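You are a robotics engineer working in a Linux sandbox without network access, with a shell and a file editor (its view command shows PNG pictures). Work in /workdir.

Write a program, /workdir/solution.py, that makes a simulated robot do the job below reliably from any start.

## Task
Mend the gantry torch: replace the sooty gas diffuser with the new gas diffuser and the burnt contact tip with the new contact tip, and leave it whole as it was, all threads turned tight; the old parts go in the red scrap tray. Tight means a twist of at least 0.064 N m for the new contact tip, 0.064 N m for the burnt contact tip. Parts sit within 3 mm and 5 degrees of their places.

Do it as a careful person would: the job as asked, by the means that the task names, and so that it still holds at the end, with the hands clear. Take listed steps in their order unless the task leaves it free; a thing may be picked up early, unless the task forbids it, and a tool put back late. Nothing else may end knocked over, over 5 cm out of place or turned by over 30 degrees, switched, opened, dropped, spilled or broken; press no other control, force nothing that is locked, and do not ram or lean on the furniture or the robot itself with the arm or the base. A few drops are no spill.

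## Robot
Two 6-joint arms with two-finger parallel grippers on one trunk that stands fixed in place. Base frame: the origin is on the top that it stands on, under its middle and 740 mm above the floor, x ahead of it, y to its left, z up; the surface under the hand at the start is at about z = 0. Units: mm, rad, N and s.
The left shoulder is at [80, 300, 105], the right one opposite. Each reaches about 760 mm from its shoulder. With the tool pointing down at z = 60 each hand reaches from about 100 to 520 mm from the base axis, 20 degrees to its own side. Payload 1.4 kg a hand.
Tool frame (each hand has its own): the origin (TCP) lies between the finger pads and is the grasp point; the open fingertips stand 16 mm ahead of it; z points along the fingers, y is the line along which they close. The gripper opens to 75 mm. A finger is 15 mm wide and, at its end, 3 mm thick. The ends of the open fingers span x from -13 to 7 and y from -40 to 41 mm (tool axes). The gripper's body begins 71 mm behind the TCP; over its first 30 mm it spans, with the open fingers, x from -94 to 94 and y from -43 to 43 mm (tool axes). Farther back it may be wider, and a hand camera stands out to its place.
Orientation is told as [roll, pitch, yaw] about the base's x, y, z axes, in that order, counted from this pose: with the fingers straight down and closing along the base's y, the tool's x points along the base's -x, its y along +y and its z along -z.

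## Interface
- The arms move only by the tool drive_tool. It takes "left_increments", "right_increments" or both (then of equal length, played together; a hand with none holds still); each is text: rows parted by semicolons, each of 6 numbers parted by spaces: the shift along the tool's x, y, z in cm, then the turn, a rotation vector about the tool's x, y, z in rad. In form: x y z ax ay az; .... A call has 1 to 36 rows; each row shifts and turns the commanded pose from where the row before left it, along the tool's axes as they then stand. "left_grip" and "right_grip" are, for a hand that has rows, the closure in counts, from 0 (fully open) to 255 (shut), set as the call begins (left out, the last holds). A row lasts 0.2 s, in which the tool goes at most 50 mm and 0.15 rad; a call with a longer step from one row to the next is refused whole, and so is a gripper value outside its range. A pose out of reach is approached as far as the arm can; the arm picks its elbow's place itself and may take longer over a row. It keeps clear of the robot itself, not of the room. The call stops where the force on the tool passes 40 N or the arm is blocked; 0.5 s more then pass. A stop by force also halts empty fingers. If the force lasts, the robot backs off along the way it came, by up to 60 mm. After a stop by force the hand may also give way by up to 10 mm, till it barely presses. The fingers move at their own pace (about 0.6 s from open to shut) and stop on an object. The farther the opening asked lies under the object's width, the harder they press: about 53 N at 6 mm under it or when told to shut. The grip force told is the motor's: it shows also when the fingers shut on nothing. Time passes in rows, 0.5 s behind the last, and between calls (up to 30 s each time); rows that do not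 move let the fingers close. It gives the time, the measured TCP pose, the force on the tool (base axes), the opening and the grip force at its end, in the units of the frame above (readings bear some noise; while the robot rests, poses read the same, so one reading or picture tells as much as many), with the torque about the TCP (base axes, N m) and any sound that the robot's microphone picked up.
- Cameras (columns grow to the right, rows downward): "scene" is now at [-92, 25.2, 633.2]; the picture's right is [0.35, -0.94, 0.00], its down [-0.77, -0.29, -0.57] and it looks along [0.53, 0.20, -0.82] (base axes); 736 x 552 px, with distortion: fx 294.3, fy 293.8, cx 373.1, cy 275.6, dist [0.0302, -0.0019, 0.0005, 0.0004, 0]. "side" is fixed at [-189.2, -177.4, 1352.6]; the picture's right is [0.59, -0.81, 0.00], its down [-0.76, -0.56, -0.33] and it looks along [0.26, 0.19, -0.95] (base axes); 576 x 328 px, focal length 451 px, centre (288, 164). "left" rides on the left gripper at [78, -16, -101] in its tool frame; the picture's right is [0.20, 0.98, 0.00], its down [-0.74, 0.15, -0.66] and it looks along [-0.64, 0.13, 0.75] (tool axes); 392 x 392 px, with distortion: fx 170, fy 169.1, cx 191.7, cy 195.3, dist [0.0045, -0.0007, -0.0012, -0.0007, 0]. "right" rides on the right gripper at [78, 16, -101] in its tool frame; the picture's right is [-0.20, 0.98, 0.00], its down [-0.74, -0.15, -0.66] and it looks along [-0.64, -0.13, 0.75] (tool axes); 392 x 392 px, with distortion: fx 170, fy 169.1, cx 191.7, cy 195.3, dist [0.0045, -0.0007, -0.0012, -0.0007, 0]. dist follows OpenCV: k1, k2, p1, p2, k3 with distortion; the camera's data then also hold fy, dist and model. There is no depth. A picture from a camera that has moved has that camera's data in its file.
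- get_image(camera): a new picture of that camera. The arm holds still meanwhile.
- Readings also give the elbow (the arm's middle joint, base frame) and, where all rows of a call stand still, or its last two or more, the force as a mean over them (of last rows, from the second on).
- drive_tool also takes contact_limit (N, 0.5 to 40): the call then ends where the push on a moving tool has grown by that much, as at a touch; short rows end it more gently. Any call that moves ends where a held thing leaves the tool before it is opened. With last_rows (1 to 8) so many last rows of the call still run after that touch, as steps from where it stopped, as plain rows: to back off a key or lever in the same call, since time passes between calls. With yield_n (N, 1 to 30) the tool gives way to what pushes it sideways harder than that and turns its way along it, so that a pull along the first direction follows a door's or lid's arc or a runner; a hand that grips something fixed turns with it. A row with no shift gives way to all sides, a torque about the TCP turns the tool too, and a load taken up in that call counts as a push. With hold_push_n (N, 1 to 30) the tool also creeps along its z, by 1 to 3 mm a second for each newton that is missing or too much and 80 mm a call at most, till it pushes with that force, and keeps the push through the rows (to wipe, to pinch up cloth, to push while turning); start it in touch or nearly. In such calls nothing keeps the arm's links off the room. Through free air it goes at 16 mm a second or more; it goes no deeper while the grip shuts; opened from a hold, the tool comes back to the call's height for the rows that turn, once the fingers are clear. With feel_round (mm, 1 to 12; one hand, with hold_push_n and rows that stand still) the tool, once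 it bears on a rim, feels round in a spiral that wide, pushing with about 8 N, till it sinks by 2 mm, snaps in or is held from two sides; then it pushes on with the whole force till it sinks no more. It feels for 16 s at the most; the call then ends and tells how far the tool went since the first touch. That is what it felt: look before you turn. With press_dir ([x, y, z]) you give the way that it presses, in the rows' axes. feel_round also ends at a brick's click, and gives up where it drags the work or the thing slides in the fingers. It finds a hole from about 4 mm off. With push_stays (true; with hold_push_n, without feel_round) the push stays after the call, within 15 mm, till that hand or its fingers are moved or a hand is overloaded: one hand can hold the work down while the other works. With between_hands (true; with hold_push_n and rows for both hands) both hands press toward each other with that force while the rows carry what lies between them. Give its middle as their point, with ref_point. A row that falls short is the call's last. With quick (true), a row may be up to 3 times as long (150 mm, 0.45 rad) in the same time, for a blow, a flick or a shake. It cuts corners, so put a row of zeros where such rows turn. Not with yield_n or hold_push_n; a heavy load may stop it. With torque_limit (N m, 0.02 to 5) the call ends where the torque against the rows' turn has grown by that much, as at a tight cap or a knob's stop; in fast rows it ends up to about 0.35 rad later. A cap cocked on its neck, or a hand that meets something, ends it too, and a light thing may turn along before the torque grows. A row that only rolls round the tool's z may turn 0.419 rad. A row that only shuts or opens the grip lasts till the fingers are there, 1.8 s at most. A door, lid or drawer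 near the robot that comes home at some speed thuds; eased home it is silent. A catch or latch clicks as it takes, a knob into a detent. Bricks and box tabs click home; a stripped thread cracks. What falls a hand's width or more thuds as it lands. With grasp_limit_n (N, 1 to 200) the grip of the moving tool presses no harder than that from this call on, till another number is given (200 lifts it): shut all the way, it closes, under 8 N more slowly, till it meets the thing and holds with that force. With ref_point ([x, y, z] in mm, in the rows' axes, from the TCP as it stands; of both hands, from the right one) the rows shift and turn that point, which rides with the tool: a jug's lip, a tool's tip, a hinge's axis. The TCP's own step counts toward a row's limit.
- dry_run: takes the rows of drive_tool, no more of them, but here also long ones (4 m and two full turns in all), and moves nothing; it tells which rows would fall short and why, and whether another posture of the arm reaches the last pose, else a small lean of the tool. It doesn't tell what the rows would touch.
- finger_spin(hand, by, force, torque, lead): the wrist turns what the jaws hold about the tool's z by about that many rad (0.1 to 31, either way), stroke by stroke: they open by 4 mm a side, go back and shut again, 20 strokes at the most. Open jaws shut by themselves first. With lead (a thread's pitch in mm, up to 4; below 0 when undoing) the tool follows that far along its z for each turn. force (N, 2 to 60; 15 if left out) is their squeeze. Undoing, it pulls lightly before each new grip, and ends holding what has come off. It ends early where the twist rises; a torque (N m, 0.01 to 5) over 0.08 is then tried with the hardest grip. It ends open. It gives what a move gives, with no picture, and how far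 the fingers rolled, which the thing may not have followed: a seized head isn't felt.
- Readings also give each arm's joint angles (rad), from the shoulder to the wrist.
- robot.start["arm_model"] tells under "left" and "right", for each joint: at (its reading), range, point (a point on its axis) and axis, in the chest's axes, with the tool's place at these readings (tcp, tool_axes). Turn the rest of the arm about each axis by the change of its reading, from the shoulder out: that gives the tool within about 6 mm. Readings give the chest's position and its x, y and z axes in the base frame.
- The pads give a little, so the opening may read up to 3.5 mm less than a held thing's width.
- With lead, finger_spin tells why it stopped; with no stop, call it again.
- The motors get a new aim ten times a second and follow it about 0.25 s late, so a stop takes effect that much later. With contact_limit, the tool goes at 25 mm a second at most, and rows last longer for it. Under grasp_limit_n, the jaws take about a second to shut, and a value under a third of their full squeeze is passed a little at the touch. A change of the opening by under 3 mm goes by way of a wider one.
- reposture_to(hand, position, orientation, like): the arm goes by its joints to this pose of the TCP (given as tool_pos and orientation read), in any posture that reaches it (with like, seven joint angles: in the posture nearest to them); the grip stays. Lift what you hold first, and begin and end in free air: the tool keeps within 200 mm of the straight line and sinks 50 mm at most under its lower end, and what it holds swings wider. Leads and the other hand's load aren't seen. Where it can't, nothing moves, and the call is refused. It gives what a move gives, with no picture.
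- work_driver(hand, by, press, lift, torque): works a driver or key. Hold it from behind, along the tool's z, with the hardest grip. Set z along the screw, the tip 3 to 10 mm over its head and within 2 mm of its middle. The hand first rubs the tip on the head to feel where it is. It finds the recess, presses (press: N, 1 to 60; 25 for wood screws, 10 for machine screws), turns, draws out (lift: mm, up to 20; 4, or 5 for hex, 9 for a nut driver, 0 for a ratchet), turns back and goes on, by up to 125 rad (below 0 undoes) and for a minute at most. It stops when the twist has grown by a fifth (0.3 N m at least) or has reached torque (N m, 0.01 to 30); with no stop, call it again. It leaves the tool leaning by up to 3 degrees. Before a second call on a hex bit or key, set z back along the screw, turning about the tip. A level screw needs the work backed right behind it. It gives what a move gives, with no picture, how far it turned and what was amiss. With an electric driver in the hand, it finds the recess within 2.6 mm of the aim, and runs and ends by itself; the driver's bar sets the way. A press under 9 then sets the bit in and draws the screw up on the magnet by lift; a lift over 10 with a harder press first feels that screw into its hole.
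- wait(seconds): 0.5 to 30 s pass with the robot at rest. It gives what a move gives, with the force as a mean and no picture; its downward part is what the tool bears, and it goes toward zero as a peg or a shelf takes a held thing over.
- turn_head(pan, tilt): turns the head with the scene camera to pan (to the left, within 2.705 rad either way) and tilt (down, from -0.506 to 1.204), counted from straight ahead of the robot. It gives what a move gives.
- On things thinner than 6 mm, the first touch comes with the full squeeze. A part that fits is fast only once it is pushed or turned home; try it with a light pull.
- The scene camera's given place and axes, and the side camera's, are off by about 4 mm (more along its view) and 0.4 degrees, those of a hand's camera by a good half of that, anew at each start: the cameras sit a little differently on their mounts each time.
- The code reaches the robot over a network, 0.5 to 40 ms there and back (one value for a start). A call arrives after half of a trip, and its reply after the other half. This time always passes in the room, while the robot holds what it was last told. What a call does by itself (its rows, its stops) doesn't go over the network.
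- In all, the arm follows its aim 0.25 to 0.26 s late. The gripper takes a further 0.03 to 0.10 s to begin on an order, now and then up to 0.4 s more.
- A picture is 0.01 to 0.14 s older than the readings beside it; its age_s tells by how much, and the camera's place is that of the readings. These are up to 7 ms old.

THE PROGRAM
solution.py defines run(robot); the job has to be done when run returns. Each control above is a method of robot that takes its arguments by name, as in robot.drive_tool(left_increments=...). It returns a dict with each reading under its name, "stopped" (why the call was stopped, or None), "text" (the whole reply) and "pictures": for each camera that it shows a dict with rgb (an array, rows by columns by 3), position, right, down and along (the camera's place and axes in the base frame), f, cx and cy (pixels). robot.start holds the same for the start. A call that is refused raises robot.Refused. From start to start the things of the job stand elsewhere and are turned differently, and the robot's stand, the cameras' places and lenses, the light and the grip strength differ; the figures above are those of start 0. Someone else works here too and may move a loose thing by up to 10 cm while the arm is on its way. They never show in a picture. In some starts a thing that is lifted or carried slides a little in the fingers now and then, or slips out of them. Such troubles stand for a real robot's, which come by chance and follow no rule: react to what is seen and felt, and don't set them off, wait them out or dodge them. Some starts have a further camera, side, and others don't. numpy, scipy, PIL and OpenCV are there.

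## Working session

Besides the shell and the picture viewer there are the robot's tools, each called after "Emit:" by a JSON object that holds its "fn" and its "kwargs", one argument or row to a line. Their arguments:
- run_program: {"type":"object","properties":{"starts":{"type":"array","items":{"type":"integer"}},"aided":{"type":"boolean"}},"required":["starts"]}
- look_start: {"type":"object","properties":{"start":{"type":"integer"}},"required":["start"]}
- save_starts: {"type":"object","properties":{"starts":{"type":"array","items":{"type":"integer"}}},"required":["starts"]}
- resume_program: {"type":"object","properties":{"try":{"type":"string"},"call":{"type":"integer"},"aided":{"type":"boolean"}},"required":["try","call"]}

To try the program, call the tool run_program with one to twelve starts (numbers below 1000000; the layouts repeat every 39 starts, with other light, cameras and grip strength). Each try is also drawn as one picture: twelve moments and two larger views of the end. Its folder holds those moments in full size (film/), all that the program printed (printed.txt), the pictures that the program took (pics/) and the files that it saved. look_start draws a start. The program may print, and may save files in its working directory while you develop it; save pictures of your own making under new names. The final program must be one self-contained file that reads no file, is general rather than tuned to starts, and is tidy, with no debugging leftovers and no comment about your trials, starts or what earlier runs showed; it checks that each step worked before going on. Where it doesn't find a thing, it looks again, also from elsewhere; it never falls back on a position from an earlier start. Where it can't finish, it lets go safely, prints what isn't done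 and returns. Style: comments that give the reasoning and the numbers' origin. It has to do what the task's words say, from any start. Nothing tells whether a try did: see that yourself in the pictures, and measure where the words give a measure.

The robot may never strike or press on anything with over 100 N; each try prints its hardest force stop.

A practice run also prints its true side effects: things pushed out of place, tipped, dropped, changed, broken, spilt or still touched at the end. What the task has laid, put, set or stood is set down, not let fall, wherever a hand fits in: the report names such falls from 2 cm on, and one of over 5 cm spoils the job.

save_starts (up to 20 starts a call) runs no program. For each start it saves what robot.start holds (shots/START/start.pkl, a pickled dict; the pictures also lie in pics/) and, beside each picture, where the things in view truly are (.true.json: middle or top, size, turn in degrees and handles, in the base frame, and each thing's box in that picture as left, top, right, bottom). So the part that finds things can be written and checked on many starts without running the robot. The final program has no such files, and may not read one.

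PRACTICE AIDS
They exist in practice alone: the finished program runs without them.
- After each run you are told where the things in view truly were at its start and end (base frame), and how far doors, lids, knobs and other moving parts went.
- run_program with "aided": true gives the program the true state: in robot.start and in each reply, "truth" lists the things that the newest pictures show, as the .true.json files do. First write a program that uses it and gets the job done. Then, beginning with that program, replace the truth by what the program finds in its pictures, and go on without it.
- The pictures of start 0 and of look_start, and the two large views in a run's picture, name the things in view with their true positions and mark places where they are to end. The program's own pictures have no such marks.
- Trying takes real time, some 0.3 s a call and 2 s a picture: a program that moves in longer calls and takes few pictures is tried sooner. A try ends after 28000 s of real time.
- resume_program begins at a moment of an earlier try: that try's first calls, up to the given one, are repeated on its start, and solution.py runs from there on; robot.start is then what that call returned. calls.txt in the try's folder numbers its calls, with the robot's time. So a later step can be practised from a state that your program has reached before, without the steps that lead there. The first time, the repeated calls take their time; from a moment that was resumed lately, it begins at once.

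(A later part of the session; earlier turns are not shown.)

```bash
cd /workdir; cat > mont.py <<'E'
import pickle,sys,numpy as np,cv2
from PIL import Image
def load(s): return pickle.load(open(f'shots/{s}/start.pkl','rb'))
def proj(c,P):
    d=np.array(P,float)-c['position']; z=d@c['along']; return c['cx']+c['f']*(d@c['right'])/z, c['cy']+c['f']*(d@c['down'])/z
for k in range(0,39,9):
    tiles=[]
    for s in range(k,min(k+9,39)):
        c=load(s)['pictures']['scene']
        u,v=proj(c,(270,0,0)); u=int(u);v=int(v)
        im=cv2.copyMakeBorder(c['rgb'],200,200,200,200,cv2.BORDER_CONSTANT)
        t=im[v+200-110:v+200+110,u+200-200:u+200+200]
        t=cv2.resize(t,None,fx=1.6,fy=1.6,interpolation=cv2.INTER_CUBIC)
        cv2.putText(t,str(s),(5,25),0,0.9,(255,255,0),2)
        tiles.append(t)
    while len(tiles)<9: tiles.append(tiles[0]*0)
    Image.fromarray(np.vstack([np.hstack(tiles[i:i+3]) for i in (0,3,6)])).save(f'pics/m{k}.png')
c=load(22)['pictures']['scene']
Image.fromarray(cv2.resize(c['rgb'][100:380,250:600],None,fx=4,fy=4,interpolation=cv2.INTER_CUBIC)).save('pics/z.png')
E
python3 mont.py; grep -h -A0 -o '"name": "burnt contact tip[^}]*' shots/3/pics/*.true.json
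```

```text
"name": "burnt contact tip", "centre": [280.0, -40.0, 117.0], "size": [13.0, 11.0, 45.0], "yaw": -90.0, "tilt": 0, "foot_top_z": [94.0, 139.0]
--
"name": "burnt contact tip", "centre": [280.0, -40.0, 117.0], "size": [13.0, 11.0, 45.0], "yaw": -90.0, "tilt": 0, "foot_top_z": [94.0, 139.0]
--
"name": "burnt contact tip", "centre": [280.0, -40.0, 117.0], "size": [13.0, 11.0, 45.0], "yaw": -90.0, "tilt": 0, "foot_top_z": [94.0, 139.0], "box": [422, 257, 426, 261]
--
"name": "burnt contact tip", "centre": [280.0, -40.0, 117.0], "size": [13.0, 11.0, 45.0], "yaw": -90.0, "tilt": 0, "foot_top_z": [94.0, 139.0]
```

View /workdir/pics/m0.png

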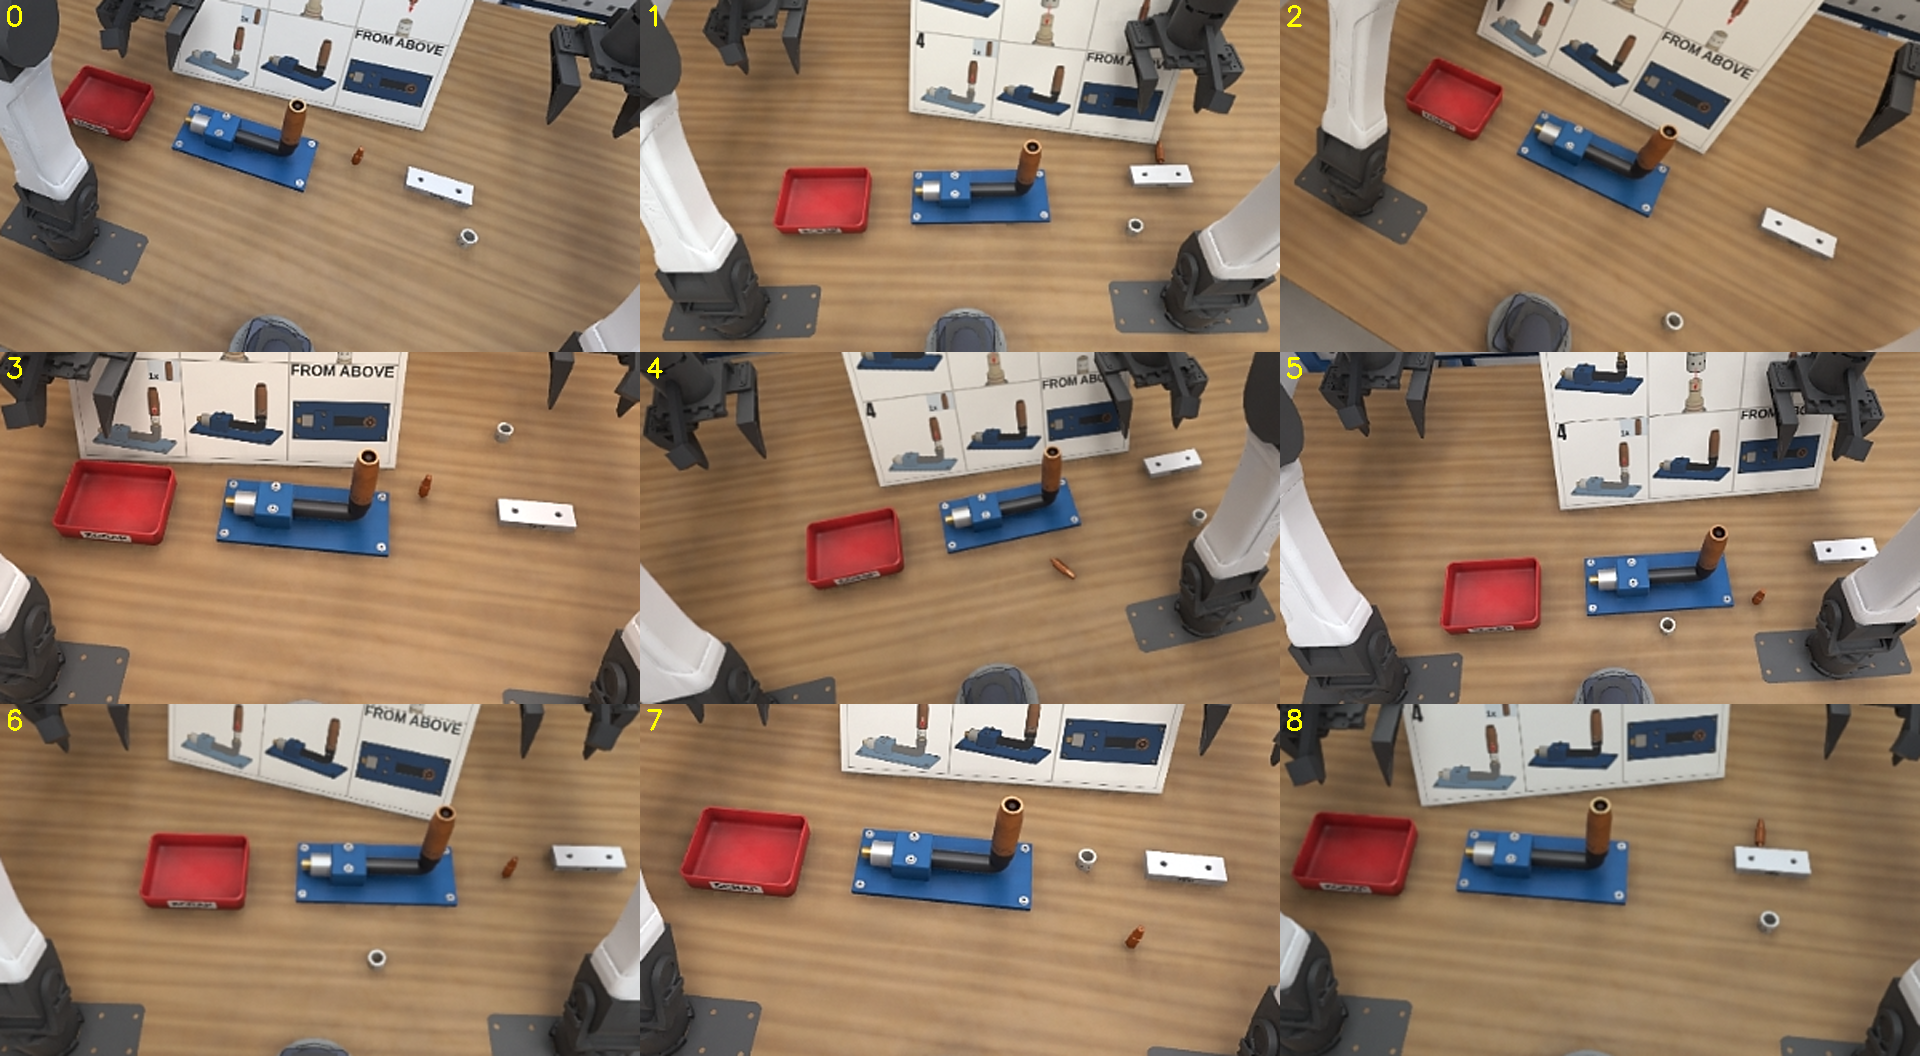

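View /workdir/pics/z.png

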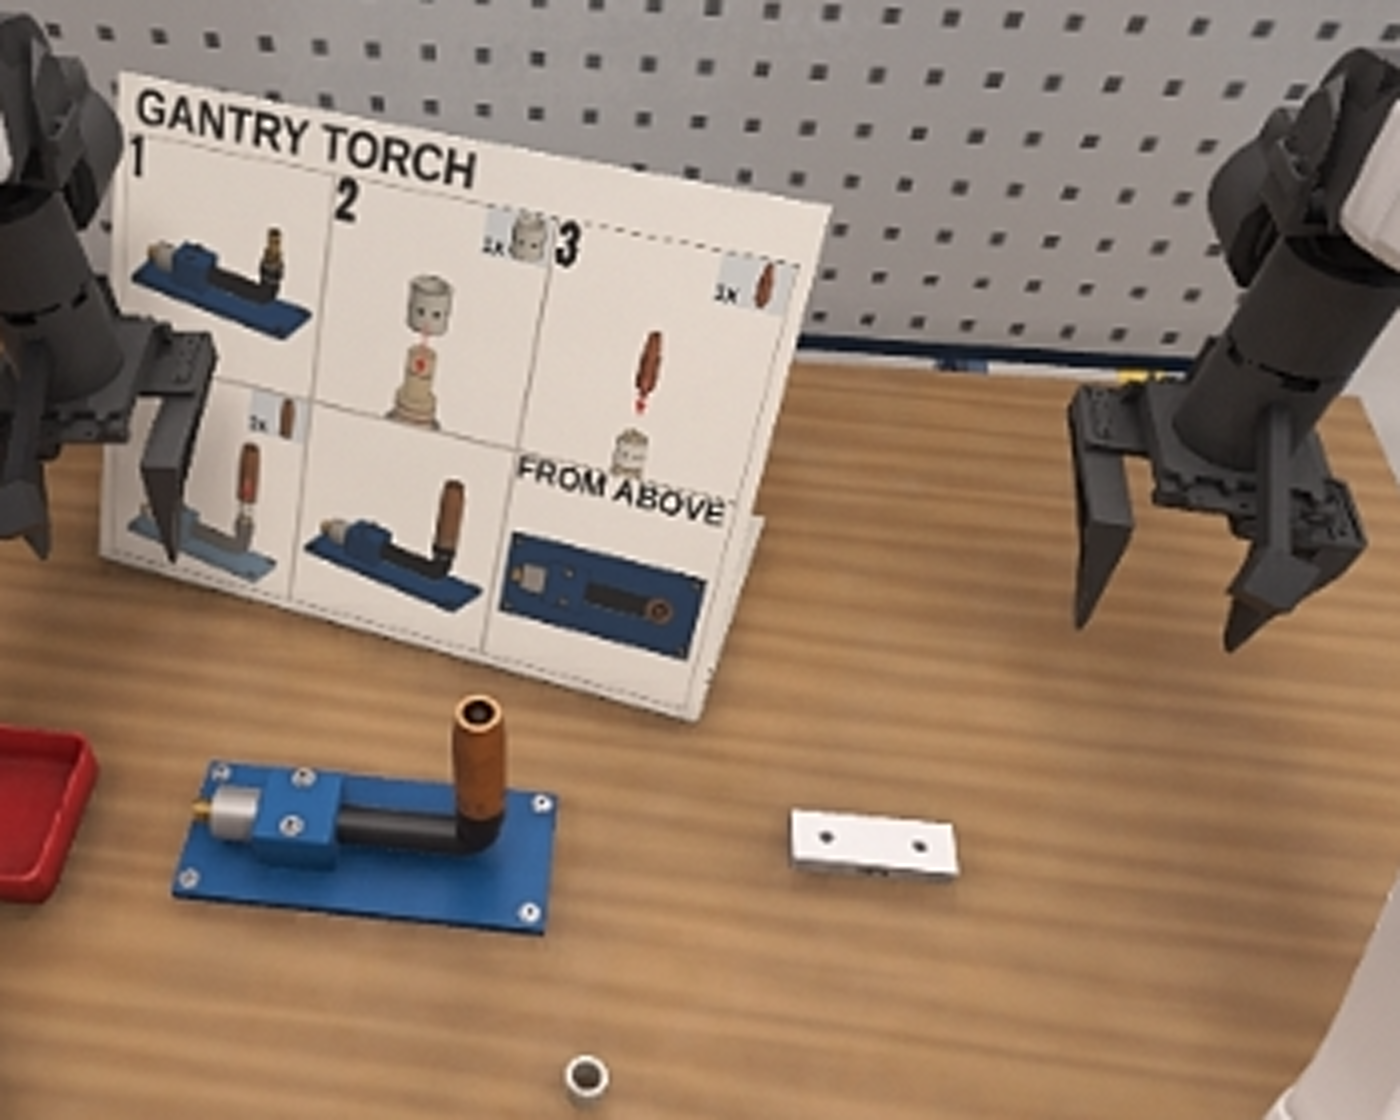

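View /workdir/pics/m9.png

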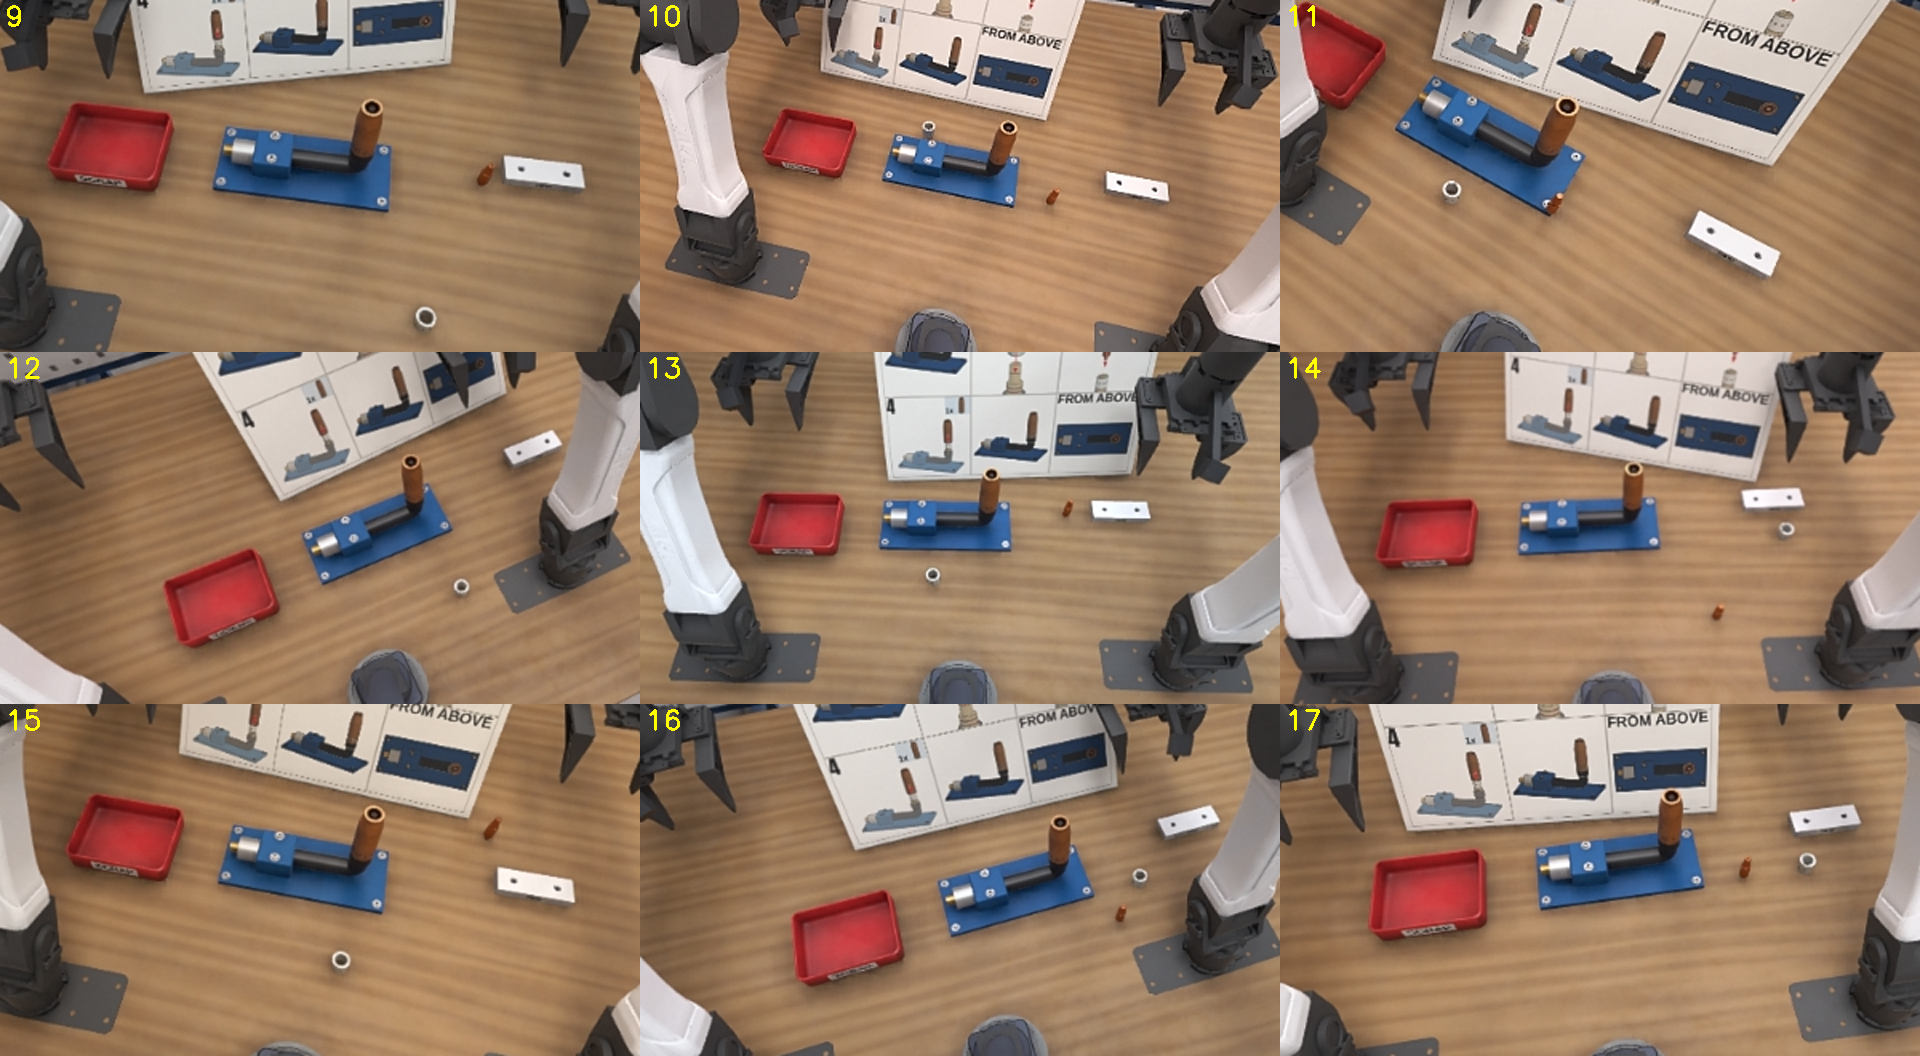

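View /workdir/pics/m18.png

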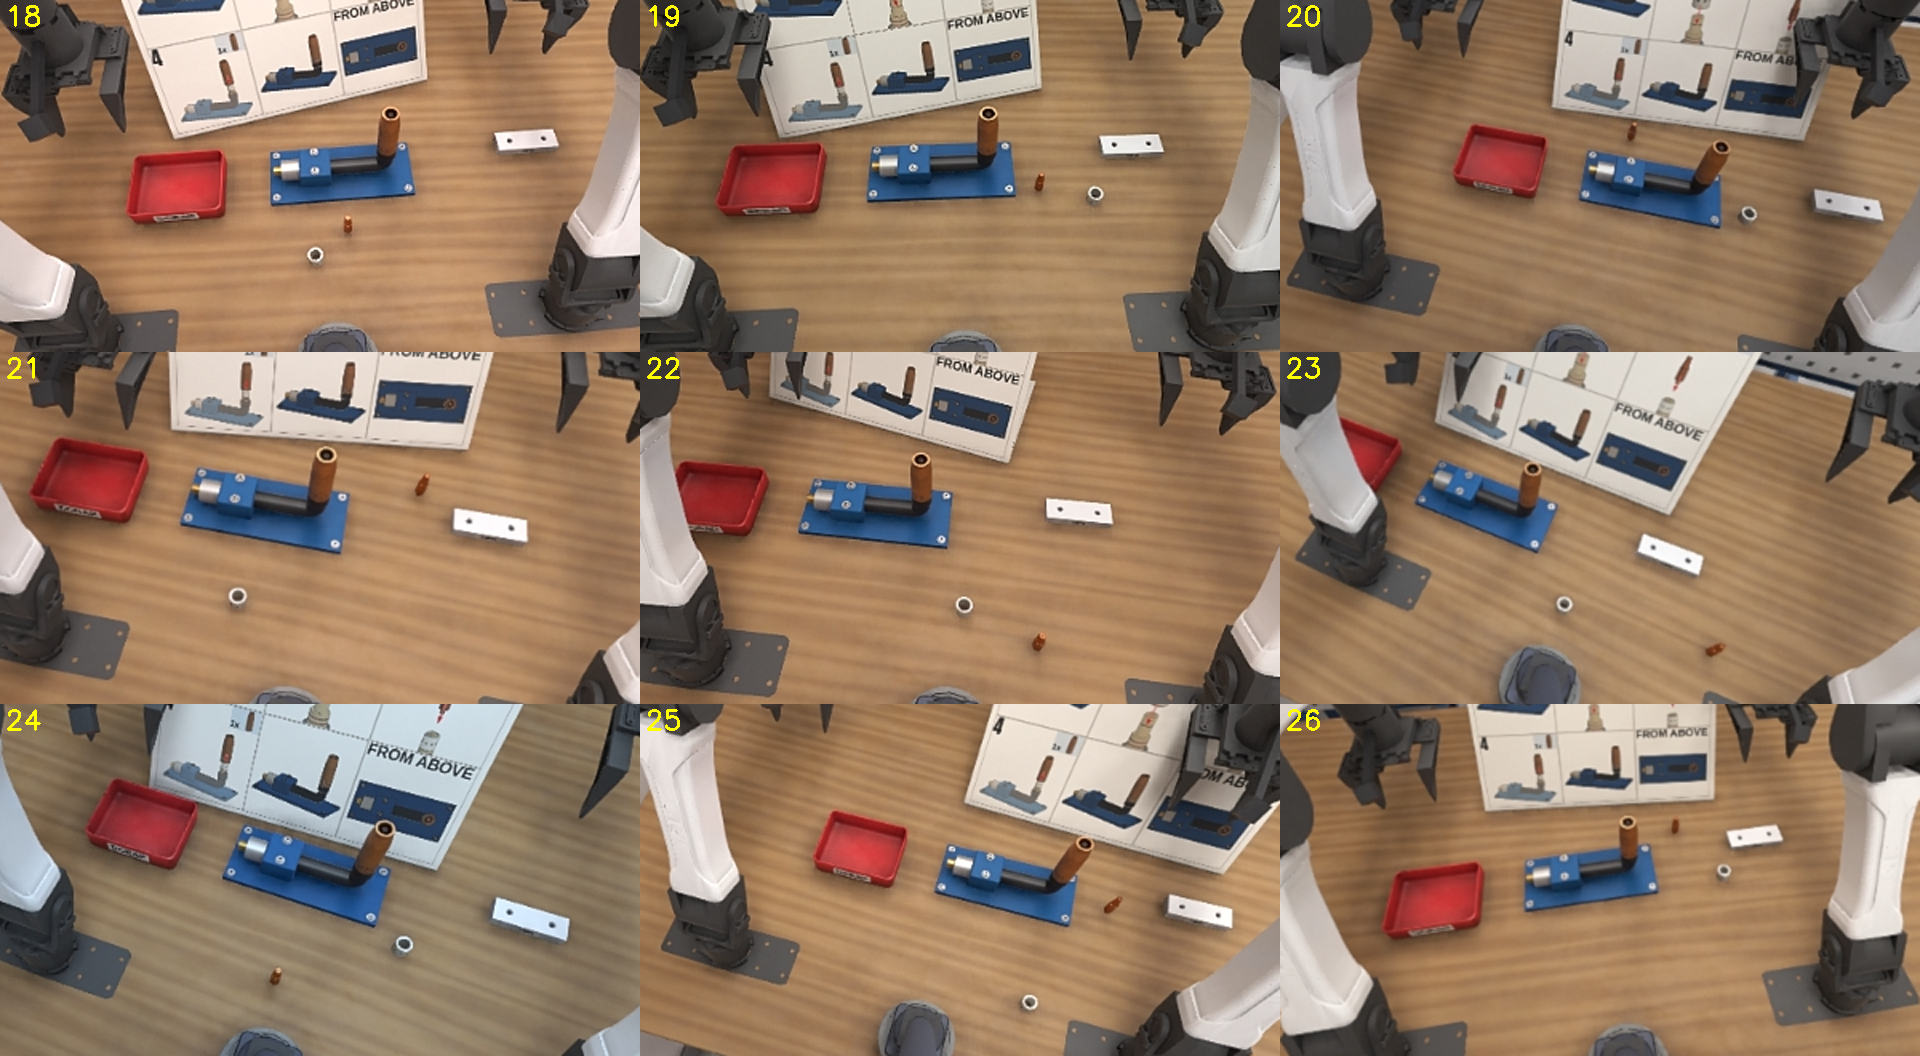

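View /workdir/pics/m27.png

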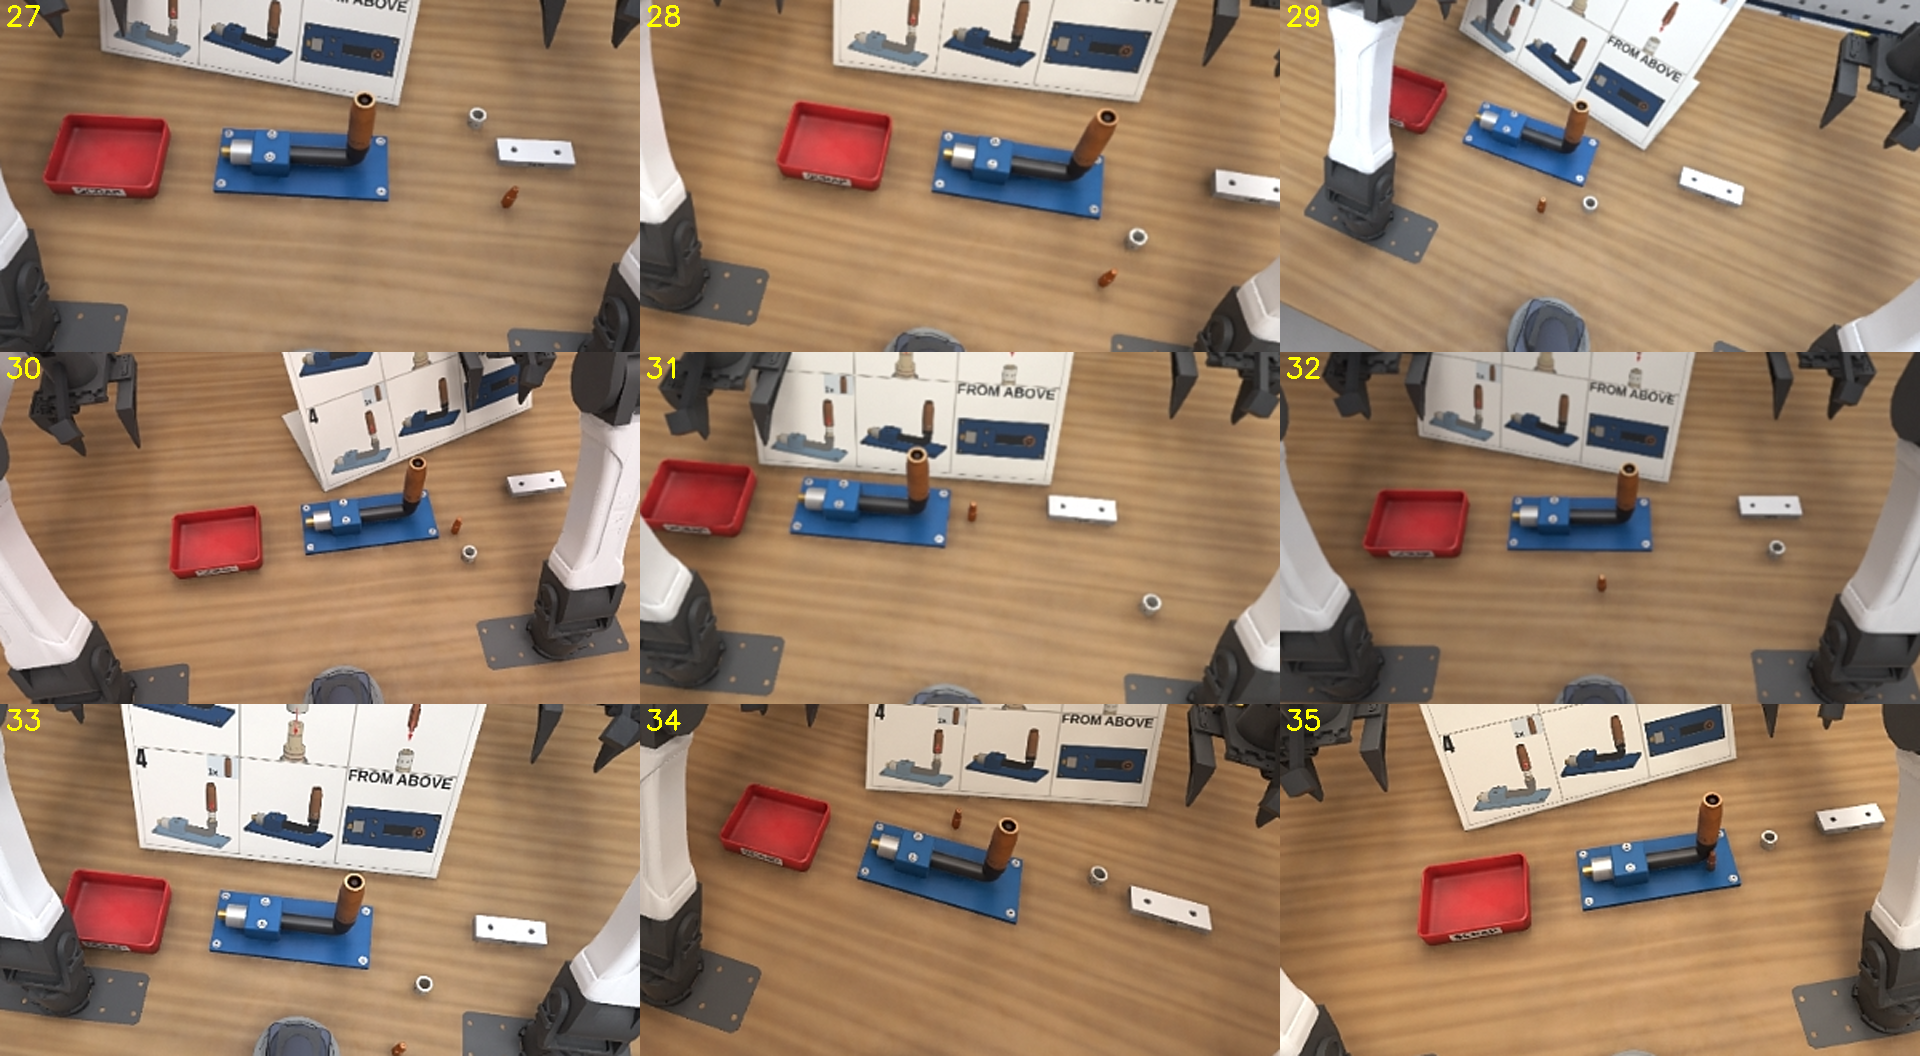

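```bash
mkdir -p /workdir/dev; cd /workdir; cat > solution.py <<'E'
import numpy as np, pickle, os, time, sys
from scipy.spatial.transform import Rotation as Rot
R0=np.diag([-1.,1,-1])
def pose(r,h): return np.array(r[h+'_tool_pos'],float), Rot.from_euler('xyz',r[h+'_orientation']).as_matrix()@R0
def rows(p,R,p1,R1,step=25,ang=0.1):
    rv=Rot.from_matrix(R.T@R1).as_rotvec()
    n=int(max(1,np.ceil(np.linalg.norm(p1-p)/step),np.ceil(np.linalg.norm(rv)/ang)))
    out=[]
    for i in range(n):
        Ri=R@Rot.from_rotvec(rv*i/n).as_matrix()
        out.append(list(Ri.T@(p1-p)/n/10)+list(rv/n))
    return out
def txt(rs): return '; '.join(' '.join(f'{v:.5f}' for v in r) for r in rs)
def run(robot):
    print(os.getcwd(), os.listdir('.'), sys.version, os.cpu_count())
    print([a for a in dir(robot) if not a.startswith('_')])
    log=[]
    r=robot.start
    h='right'
    def show(tag,r): print(tag, r['time'], r[h+'_tool_pos'], r[h+'_orientation'], r[h+'_ft_force'], r[h+'_joint angles'], r['stopped'], list(r.get('pictures',{})))
    for i in range(3):
        t=time.time(); r=robot.drive_tool(right_increments='0 0 0 0 0 0'); show('zero %.2f'%(time.time()-t),r)
    print(r['text']); print(r.keys())
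    p,R=pose(r,h)
    def go(p1,yaw=0,pitch=0,roll=0):
        nonlocal p,R,r
        R1=Rot.from_euler('xyz',[roll,pitch,yaw]).as_matrix()@R0; p1=np.array(p1,float)
        rs=rows(p,R,p1,R1)
        t=time.time()
        r=robot.drive_tool(right_increments=txt(rs)); p,R=p1,R1
        show(f'go {p1} {yaw} {pitch} {len(rs)} rows {time.time()-t:.2f}s',r)
    def pic(c='right'):
        t=time.time()
        g=robot.get_image(camera=c); log.append((dict((k,v) for k,v in r.items()),g)); 
        if len(log)==1: print(g.keys(), g['text'], time.time()-t)
    go((280,-293,200)); pic()
    go((280,-200,100)); pic()
    go((280,-200,200))
    go((280,-40,200)); pic(); pic('scene')
    go((280,-40,165)); pic()
    go((280,-40,165),yaw=0.8); pic()
    go((280,-40,165),yaw=1.57); pic(); pic('scene')
    go((280,30,165),yaw=1.57); pic()
    go((280,-40,165),yaw=-0.5); pic()
    go((280,30,165),yaw=0); pic()
    go((280,30,120),yaw=0); pic()
    go((280,30,190),yaw=0)
    go((280,-123,190),yaw=0); pic()
    go((328,-123,80),yaw=0.6); pic()
    go((328,-123,30),yaw=0.6); pic(); pic('scene')
    go((328,-123,120),yaw=0.6)
    go((280,-270,120),yaw=0.)
    go((280,-270,60),yaw=0.); pic()
    go((437,-233,60),yaw=0.); pic()
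    go((437,-233,35),yaw=0.); pic()
    go((400,-290,135),yaw=0.)
    print(robot.dry_run(right_increments='0 40 0 0 0 0; 0 20 0 0 0 0')['text'])
    pickle.dump(log,open('log.pkl','wb'))
E
```

```text
(no output)
```

Emit:
{"fn": "run_program", "kwargs": {
  "starts": [3],
  "aided": true
}}

```text
start 3: the program ran to its end; ended at 36 s after 44 calls; force stops 0; side effects: none; picture: runs/004_start3/film.png
truly, at the start (base frame, mm): new gas diffuser middle [437.0, -233.0, 10.0], turned -138.0 degrees; new contact tip middle [328.0, -123.0, 23.0], turned 144.0 degrees; long copper nozzle middle [280.0, -40.0, 103.0], turned -90.0 degrees; burnt contact tip middle [280.0, -40.0, 117.0], turned -90.0 degrees; scrap top [270.0, 260.0, 4.0], turned -90.0 degrees; red scrap tray middle [270.0, 260.0, 16.0], turned -90.0 degrees; leaflet middle [448.0, 128.0, 133.0], turned -86.0 degrees
truly, at the end (base frame, mm): new gas diffuser middle [437.0, -233.0, 10.0], turned -138.0 degrees; new contact tip middle [328.0, -123.0, 23.0], turned 144.0 degrees; long copper nozzle middle [280.0, -40.0, 103.0], turned -90.0 degrees; burnt contact tip middle [280.0, -40.0, 117.0], turned -90.0 degrees; scrap top [270.0, 260.0, 4.0], turned -90.0 degrees; red scrap tray middle [270.0, 260.0, 16.0], turned -90.0 degrees; leaflet middle [448.0, 128.0, 133.0], turned -86.0 degrees
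6, 1.395, 1.553, -0.922] None []
go [280.  30. 165.] 1.57 0 3 rows 0.87s 14.4 [305.2, -99.0, 139.6] [-0.002, -0.023, 1.585] [-3.1, -3.5, -3.5] [0.778, 0.271, 0.0, 1.456, 1.398, 1.555, -0.806] None []
go [280. -40. 165.] -0.5 0 21 rows 3.49s 19.2 [308.8, -164.3, 140.0] [-0.002, 0.016, -0.466] [3.6, 2.7, 1.8] [0.377, 0.157, 0.0, 1.6, 1.396, 1.559, 0.843] None []
go [280.  30. 165.] 0 0 5 rows 1.23s 20.7 [309.2, -95.2, 143.1] [0.028, -0.016, -0.028] [-5.2, -2.8, -2.2] [0.6, 0.302, 0.0, 1.401, 1.408, 1.557, 0.628] None []
go [280.  30. 120.] 0 0 2 rows 0.68s 21.7 [305.8, -97.4, 108.0] [0.015, 0.0, -0.016] [-0.2, 1.9, 2.1] [0.602, 0.304, 0.0, 1.541, 1.288, 1.557, 0.616] None []
go [280.  30. 190.] 0 0 3 rows 0.77s 22.8 [313.3, -93.2, 168.1] [0.042, -0.037, -0.016] [-5.0, -4.0, -3.4] [0.6, 0.318, 0.0, 1.278, 1.492, 1.557, 0.614] None []
go [ 280. -123.  190.] 0 0 7 rows 1.24s 24.7 [310.0, -247.4, 164.1] [0.004, 0.019, -0.023] [5.6, 0.8, 3.0] [0.169, 0.126, 0.0, 1.539, 1.494, 1.564, 0.192] None []
go [ 328. -123.   80.] 0.6 0 6 rows 0.96s 26.5 [356.7, -252.3, 65.0] [0.004, -0.014, 0.562] [-0.2, -0.7, 1.8] [0.206, 0.276, 0.0, 1.747, 1.107, 1.562, -0.356] None []
go [ 328. -123.   30.] 0.6 0 2 rows 0.68s 27.5 [357.6, -251.8, 16.1] [0.005, -0.009, 0.58] [0.3, -0.4, 1.6] [0.209, 0.339, 0.0, 1.868, 0.929, 1.562, -0.372] None []
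go [ 328. -123.  120.] 0.6 0 4 rows 0.98s 28.9 [361.3, -251.0, 82.5] [0.007, -0.005, 0.581] [-0.5, -0.8, -2.4] [0.209, 0.291, 0.0, 1.66, 1.19, 1.562, -0.372] None []
go [ 280. -270.  120.] 0.0 0 7 rows 1.35s 30.8 [311.6, -397.0, 91.9] [0.002, 0.005, 0.016] [3.8, -0.9, 1.8] [-0.316, 0.161, 0.0, 1.784, 1.203, 1.571, -0.332] None []
go [ 280. -270.   60.] 0.0 0 3 rows 0.68s 31.9 [308.8, -396.4, 43.6] [0.0, -0.001, 0.012] [0.0, 0.6, 2.6] [-0.318, 0.185, 0.0, 1.95, 1.005, 1.569, -0.33] None []
go [ 437. -233.   60.] 0.0 0 7 rows 1.40s 33.8 [472.5, -364.4, 40.4] [-0.004, -0.047, 0.009] [-6.4, 0.5, -1.4] [-0.141, 0.74, 0.0, 1.141, 1.215, 1.567, -0.15] None []
go [ 437. -233.   35.] 0.0 0 1 rows 0.50s 34.6 [467.2, -363.3, 24.8] [0.002, -0.018, 0.002] [0.7, -2.2, 2.8] [-0.14, 0.756, 0.0, 1.18, 1.189, 1.567, -0.141] None []
go [ 400. -290.  135.] 0.0 0 5 rows 0.92s 36.1 [434.2, -416.8, 95.0] [0.005, 0.012, -0.016] [0.6, 0.6, -3.2] [-0.274, 0.682, 0.0, 1.031, 1.442, 1.569, -0.26] None []
right hand would fall short: row 1, 2 (row 1: joint 4 at its end (1 is at the shoulder); short by 102.0 mm and 0.0 rad; no clear posture reaches the last pose from here)
```

```bash
cd /workdir; ls runs/004_start3 runs/004_start3/*/ | head -80; head -c 6000 runs/004_start3/printed.txt; head -30 runs/004_start3/calls.txt
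```

```text
runs/004_start3:
calls.txt
film
film.png
log.pkl
pics
printed.txt
solution.py

runs/004_start3/film/:
00_0s.png
01_6s.png
02_8s.png
03_8s.png
04_13s.png
05_13s.png
06_19s.png
07_25s.png
08_27s.png
09_27s.png
10_34s.png
11_36s.png

runs/004_start3/pics/:
000_left.json
000_left.png
000_right.json
000_right.png
000_scene.json
000_scene.png
000_side.json
000_side.png
005_right.json
005_right.png
008_right.json
008_right.png
011_right.json
011_right.png
012_scene.json
012_scene.png
014_right.json
014_right.png
016_right.json
016_right.png
019_right.json
019_right.png
020_scene.json
020_scene.png
022_right.json
022_right.png
025_right.json
025_right.png
027_right.json
027_right.png
029_right.json
029_right.png
033_right.json
033_right.png
035_right.json
035_right.png
037_right.json
037_right.png
038_scene.json
038_scene.png
042_right.json
042_right.png
045_right.json
045_right.png
047_right.json
047_right.png
/workdir/runs/004_start3 ['.link', 'solution.py', 'printed.txt', 'pics'] 3.13.15 (main, Aug  5 2026, 12:25:43) [GCC 15.3.0] 2
['Refused', 'start']
zero 0.61 0.8 [399.3, -293.0, 122.4] [0.02, 0.009, 0.005] [-0.5, 0.0, 0.3] [0.01, 0.447, 0.0, 1.29, 1.414, 1.552, 0.005] None []
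zero 0.57 1.5 [399.3, -293.0, 122.4] [0.02, 0.009, 0.005] [-0.9, -0.6, 0.2] [0.01, 0.447, 0.0, 1.29, 1.414, 1.552, 0.005] None []
zero 0.55 2.2 [399.3, -293.0, 122.4] [0.02, 0.009, 0.005] [-0.6, 0.6, 0.1] [0.01, 0.447, 0.0, 1.29, 1.414, 1.552, 0.005] None []
time: 2.2
left_tool_pos: [307.4, 293.0, 124.5]
left_orientation: [-0.019, -0.004, 0.005]
left_ft_force: [-0.1, -0.3, 0.5]
left_mean force: [-0.29, -0.12, -0.01]
left_ft_torque: [0.0, -0.04, -0.01]
left_grip_width: 75.1
left_grip_force: 0.1
left_joint angles: [0.012, 0.07, 0.0, 1.754, 1.314, 1.552, 0.017]
left_elbow: [95.6, 303.4, 365.7]
right_tool_pos: [399.3, -293.0, 122.4]
right_orientation: [0.02, 0.009, 0.005]
right_ft_force: [-0.6, 0.6, 0.1]
right_mean force: [-0.16, 0.43, 0.13]
right_ft_torque: [-0.01, 0.04, -0.01]
right_grip_width: 75.3
right_grip_force: 0.0
right_joint angles: [0.01, 0.447, 0.0, 1.29, 1.414, 1.552, 0.005]
right_elbow: [193.5, -298.6, 342.7]
right joints allow a turn about the tool's z of: [2.094, -2.094]
chest position: [-0.1, 0.2, 105.1]
chest axes: [[1.0, 0.0, 0.0], [0.0, 1.0, 0.0], [0.0, 0.0, 1.0]]
head pan, tilt: [0.098, 0.983]
dict_keys(['stopped', 'text', 'time', 'left_tool_pos', 'left_orientation', 'left_ft_force', 'left_mean force', 'left_ft_torque', 'left_grip_width', 'left_grip_force', 'left_joint angles', 'left_elbow', 'right_tool_pos', 'right_orientation', 'right_ft_force', 'right_mean force', 'right_ft_torque', 'right_grip_width', 'right_grip_force', 'right_joint angles', 'right_elbow', "right joints allow a turn about the tool's z of", 'chest position', 'chest axes', 'head pan, tilt', 'truth', 'pictures'])
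go [ 280. -293.  200.] 0 0 6 rows 1.11s 3.8 [319.1, -292.9, 177.7] [0.017, -0.019, 0.007] [4.3, -0.2, 2.8] [0.014, 0.12, 0.0, 1.485, 1.518, 1.553, 0.007] None []
dict_keys(['stopped', 'text', 'taken', 'truth', 'pictures']) taken 0.8901607990264893
go [ 280. -200.  100.] 0 0 6 rows 1.63s 5.5 [306.7, -201.1, 87.6] [0.021, 0.002, 0.017] [0.9, -0.4, 1.8] [0.319, 0.141, 0.0, 1.824, 1.173, 1.55, 0.302] None []
go [ 280. -200.  200.] 0 0 4 rows 0.80s 6.9 [313.0, -198.4, 176.4] [0.031, -0.033, 0.007] [-4.3, -2.1, -2.6] [0.319, 0.141, 0.0, 1.463, 1.496, 1.552, 0.314] None []
go [280. -40. 200.] 0 0 7 rows 0.70s 7.9 [306.8, -165.8, 175.8] [0.024, -0.009, 0.009] [-3.3, -2.9, -3.2] [0.424, 0.187, 0.0, 1.417, 1.518, 1.552, 0.415] None []
go [280. -40. 165.] 0 0 2 rows 0.75s 8.9 [306.5, -166.2, 146.6] [0.016, 0.009, 0.003] [1.6, 0.4, 2.3] [0.422, 0.187, 0.0, 1.538, 1.421, 1.553, 0.419] None []
go [280. -40. 165.] 0.8 0 8 rows 1.42s 11.1 [306.5, -166.1, 145.5] [0.014, -0.016, 0.762] [0.1, 0.0, -0.1] [0.525, 0.187, 0.0, 1.536, 1.407, 1.553, -0.239] None []
go [280. -40. 165.] 1.57 0 8 rows 1.73s 13.2 [307.5, -165.8, 138.5] [0.021, -0.005, 1.532] [3.7, 2.0, 1.8] [0.611, 0.145, 0.0, 1.616, 1.395, 1.553, -0.922] None []
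go [280.  30. 165.] 1.57 0 3 rows 0.87s 14.4 [305.2, -99.0, 139.6] [-0.002, -0.023, 1.585] [-3.1, -3.5, -3.5] [0.778, 0.271, 0.0, 1.456, 1.398, 1.555, -0.806] None []
go [280. -40. 165.] -0.5 0 21 rows 3.49s 19.2 [308.8, -164.3, 140.0] [-0.002, 0.016, -0.466] [3.6, 2.7, 1.8] [0.377, 0.157, 0.0, 1.6, 1.396, 1.559, 0.843] None []
go [280.  30. 165.] 0 0 5 rows 1.23s 20.7 [309.2, -95.2, 143.1] [0.028, -0.016, -0.028] [-5.2, -2.8, -2.2] [0.6, 0.302, 0.0, 1.401, 1.408, 1.557, 0.628] None []
go [280.  30. 120.] 0 0 2 rows 0.68s 21.7 [305.8, -97.4, 108.0] [0.015, 0.0, -0.016] [-0.2, 1.9, 2.1] [0.602, 0.304, 0.0, 1.541, 1.288, 1.557, 0.616] None []
go [280.  30. 190.] 0 0 3 rows 0.77s 22.8 [313.3, -93.2, 168.1] [0.042, -0.037, -0.016] [-5.0, -4.0, -3.4] [0.6, 0.318, 0.0, 1.278, 1.492, 1.557, 0.614] None []
go [ 280. -123.  190.] 0 0 7 rows 1.24s 24.7 [310.0, -247.4, 164.1] [0.004, 0.019, -0.023] [5.6, 0.8, 3.0] [0.169, 0.126, 0.0, 1.539, 1.494, 1.564, 0.192] None []
go [ 328. -123.   80.] 0.6 0 6 rows 0.96s 26.5 [356.7, -252.3, 65.0] [0.004, -0.014, 0.562] [-0.2, -0.7, 1.8] [0.206, 0.276, 0.0, 1.747, 1.107, 1.562, -0.356] None []
go [ 328. -123.   30.] 0.6 0 2 rows 0.68s 27.5 [357.6, -251.8, 16.1] [0.005, -0.009, 0.58] [0.3, -0.4, 1.6] [0.209, 0.339, 0.0, 1.868, 0.929, 1.562, -0.372] None []
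go [ 328. -123.  120.] 0.6 0 4 rows 0.98s 28.9 [361.3, -251.0, 82.5] [0.007, -0.005, 0.581] [-0.5, -0.8, -2.4] [0.209, 0.291, 0.0, 1.66, 1.19, 1.562, -0.372] None []
go [ 280. -270.  120.] 0.0 0 7 rows 1.35s 30.8 [311.6, -397.0, 91.9] [0.002, 0.005, 0.016] [3.8, -0.9, 1.8] [-0.316, 0.161, 0.0, 1.784, 1.203, 1.571, -0.332] None []
go [ 280. -270.   60.] 0.0 0 3 rows 0.68s 31.9 [308.8, -396.4, 43.6] [0.0, -0.001, 0.012] [0.0, 0.6, 2.6] [-0.318, 0.185, 0.0, 1.95, 1.005, 1.569, -0.33] None []
go [ 437. -233.   60.] 0.0 0 7 rows 1.40s 33.8 [472.5, -364.4, 40.4] [-0.004, -0.047, 0.009] [-6.4, 0.5, -1.4] [-0.141, 0.74, 0.0, 1.141, 1.215, 1.567, -0.15] None []
go [ 437. -233.   35.] 0.0 0 1 rows 0.50s 34.6 [467.2, -363.3, 24.8] [0.002, -0.018, 0.002] [0.7, -2.2, 2.8] [-0.14, 0.756, 0.0, 1.18, 1.189, 1.567, -0.141] None []
go [ 400. -290.  135.] 0.0 0 5 rows 0.92s 36.1 [434.2, -416.8, 95.0] [0.005, 0.012, -0.016] [0.6, 0.6, -3.2] [-0.274, 0.682, 0.0, 1.031, 1.442, 1.569, -0.26] None []
right hand would fall short: row 1, 2 (row 1: joint 4 at its end (1 is at the shoulder); short by 102.0 mm and 0.0 rad; no clear posture reaches the last pose from here)
1 0.8 s drive_tool
2 1.5 s drive_tool
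3 2.2 s drive_tool
4 3.8 s drive_tool
5 3.8 s get_image
6 5.5 s drive_tool
7 5.5 s get_image
8 6.9 s drive_tool
9 7.9 s drive_tool
10 7.9 s get_image
11 8.0 s get_image
12 8.9 s drive_tool
13 8.9 s get_image
14 11.1 s drive_tool
15 11.1 s get_image
16 13.2 s drive_tool
17 13.2 s get_image
18 13.2 s get_image
19 14.4 s drive_tool
20 14.4 s get_image
21 19.2 s drive_tool
22 19.2 s get_image
23 20.7 s drive_tool
24 20.7 s get_image
25 21.7 s drive_tool
26 21.7 s get_image
27 22.8 s drive_tool
28 24.7 s drive_tool
29 24.8 s get_image
30 26.5 s drive_tool
```

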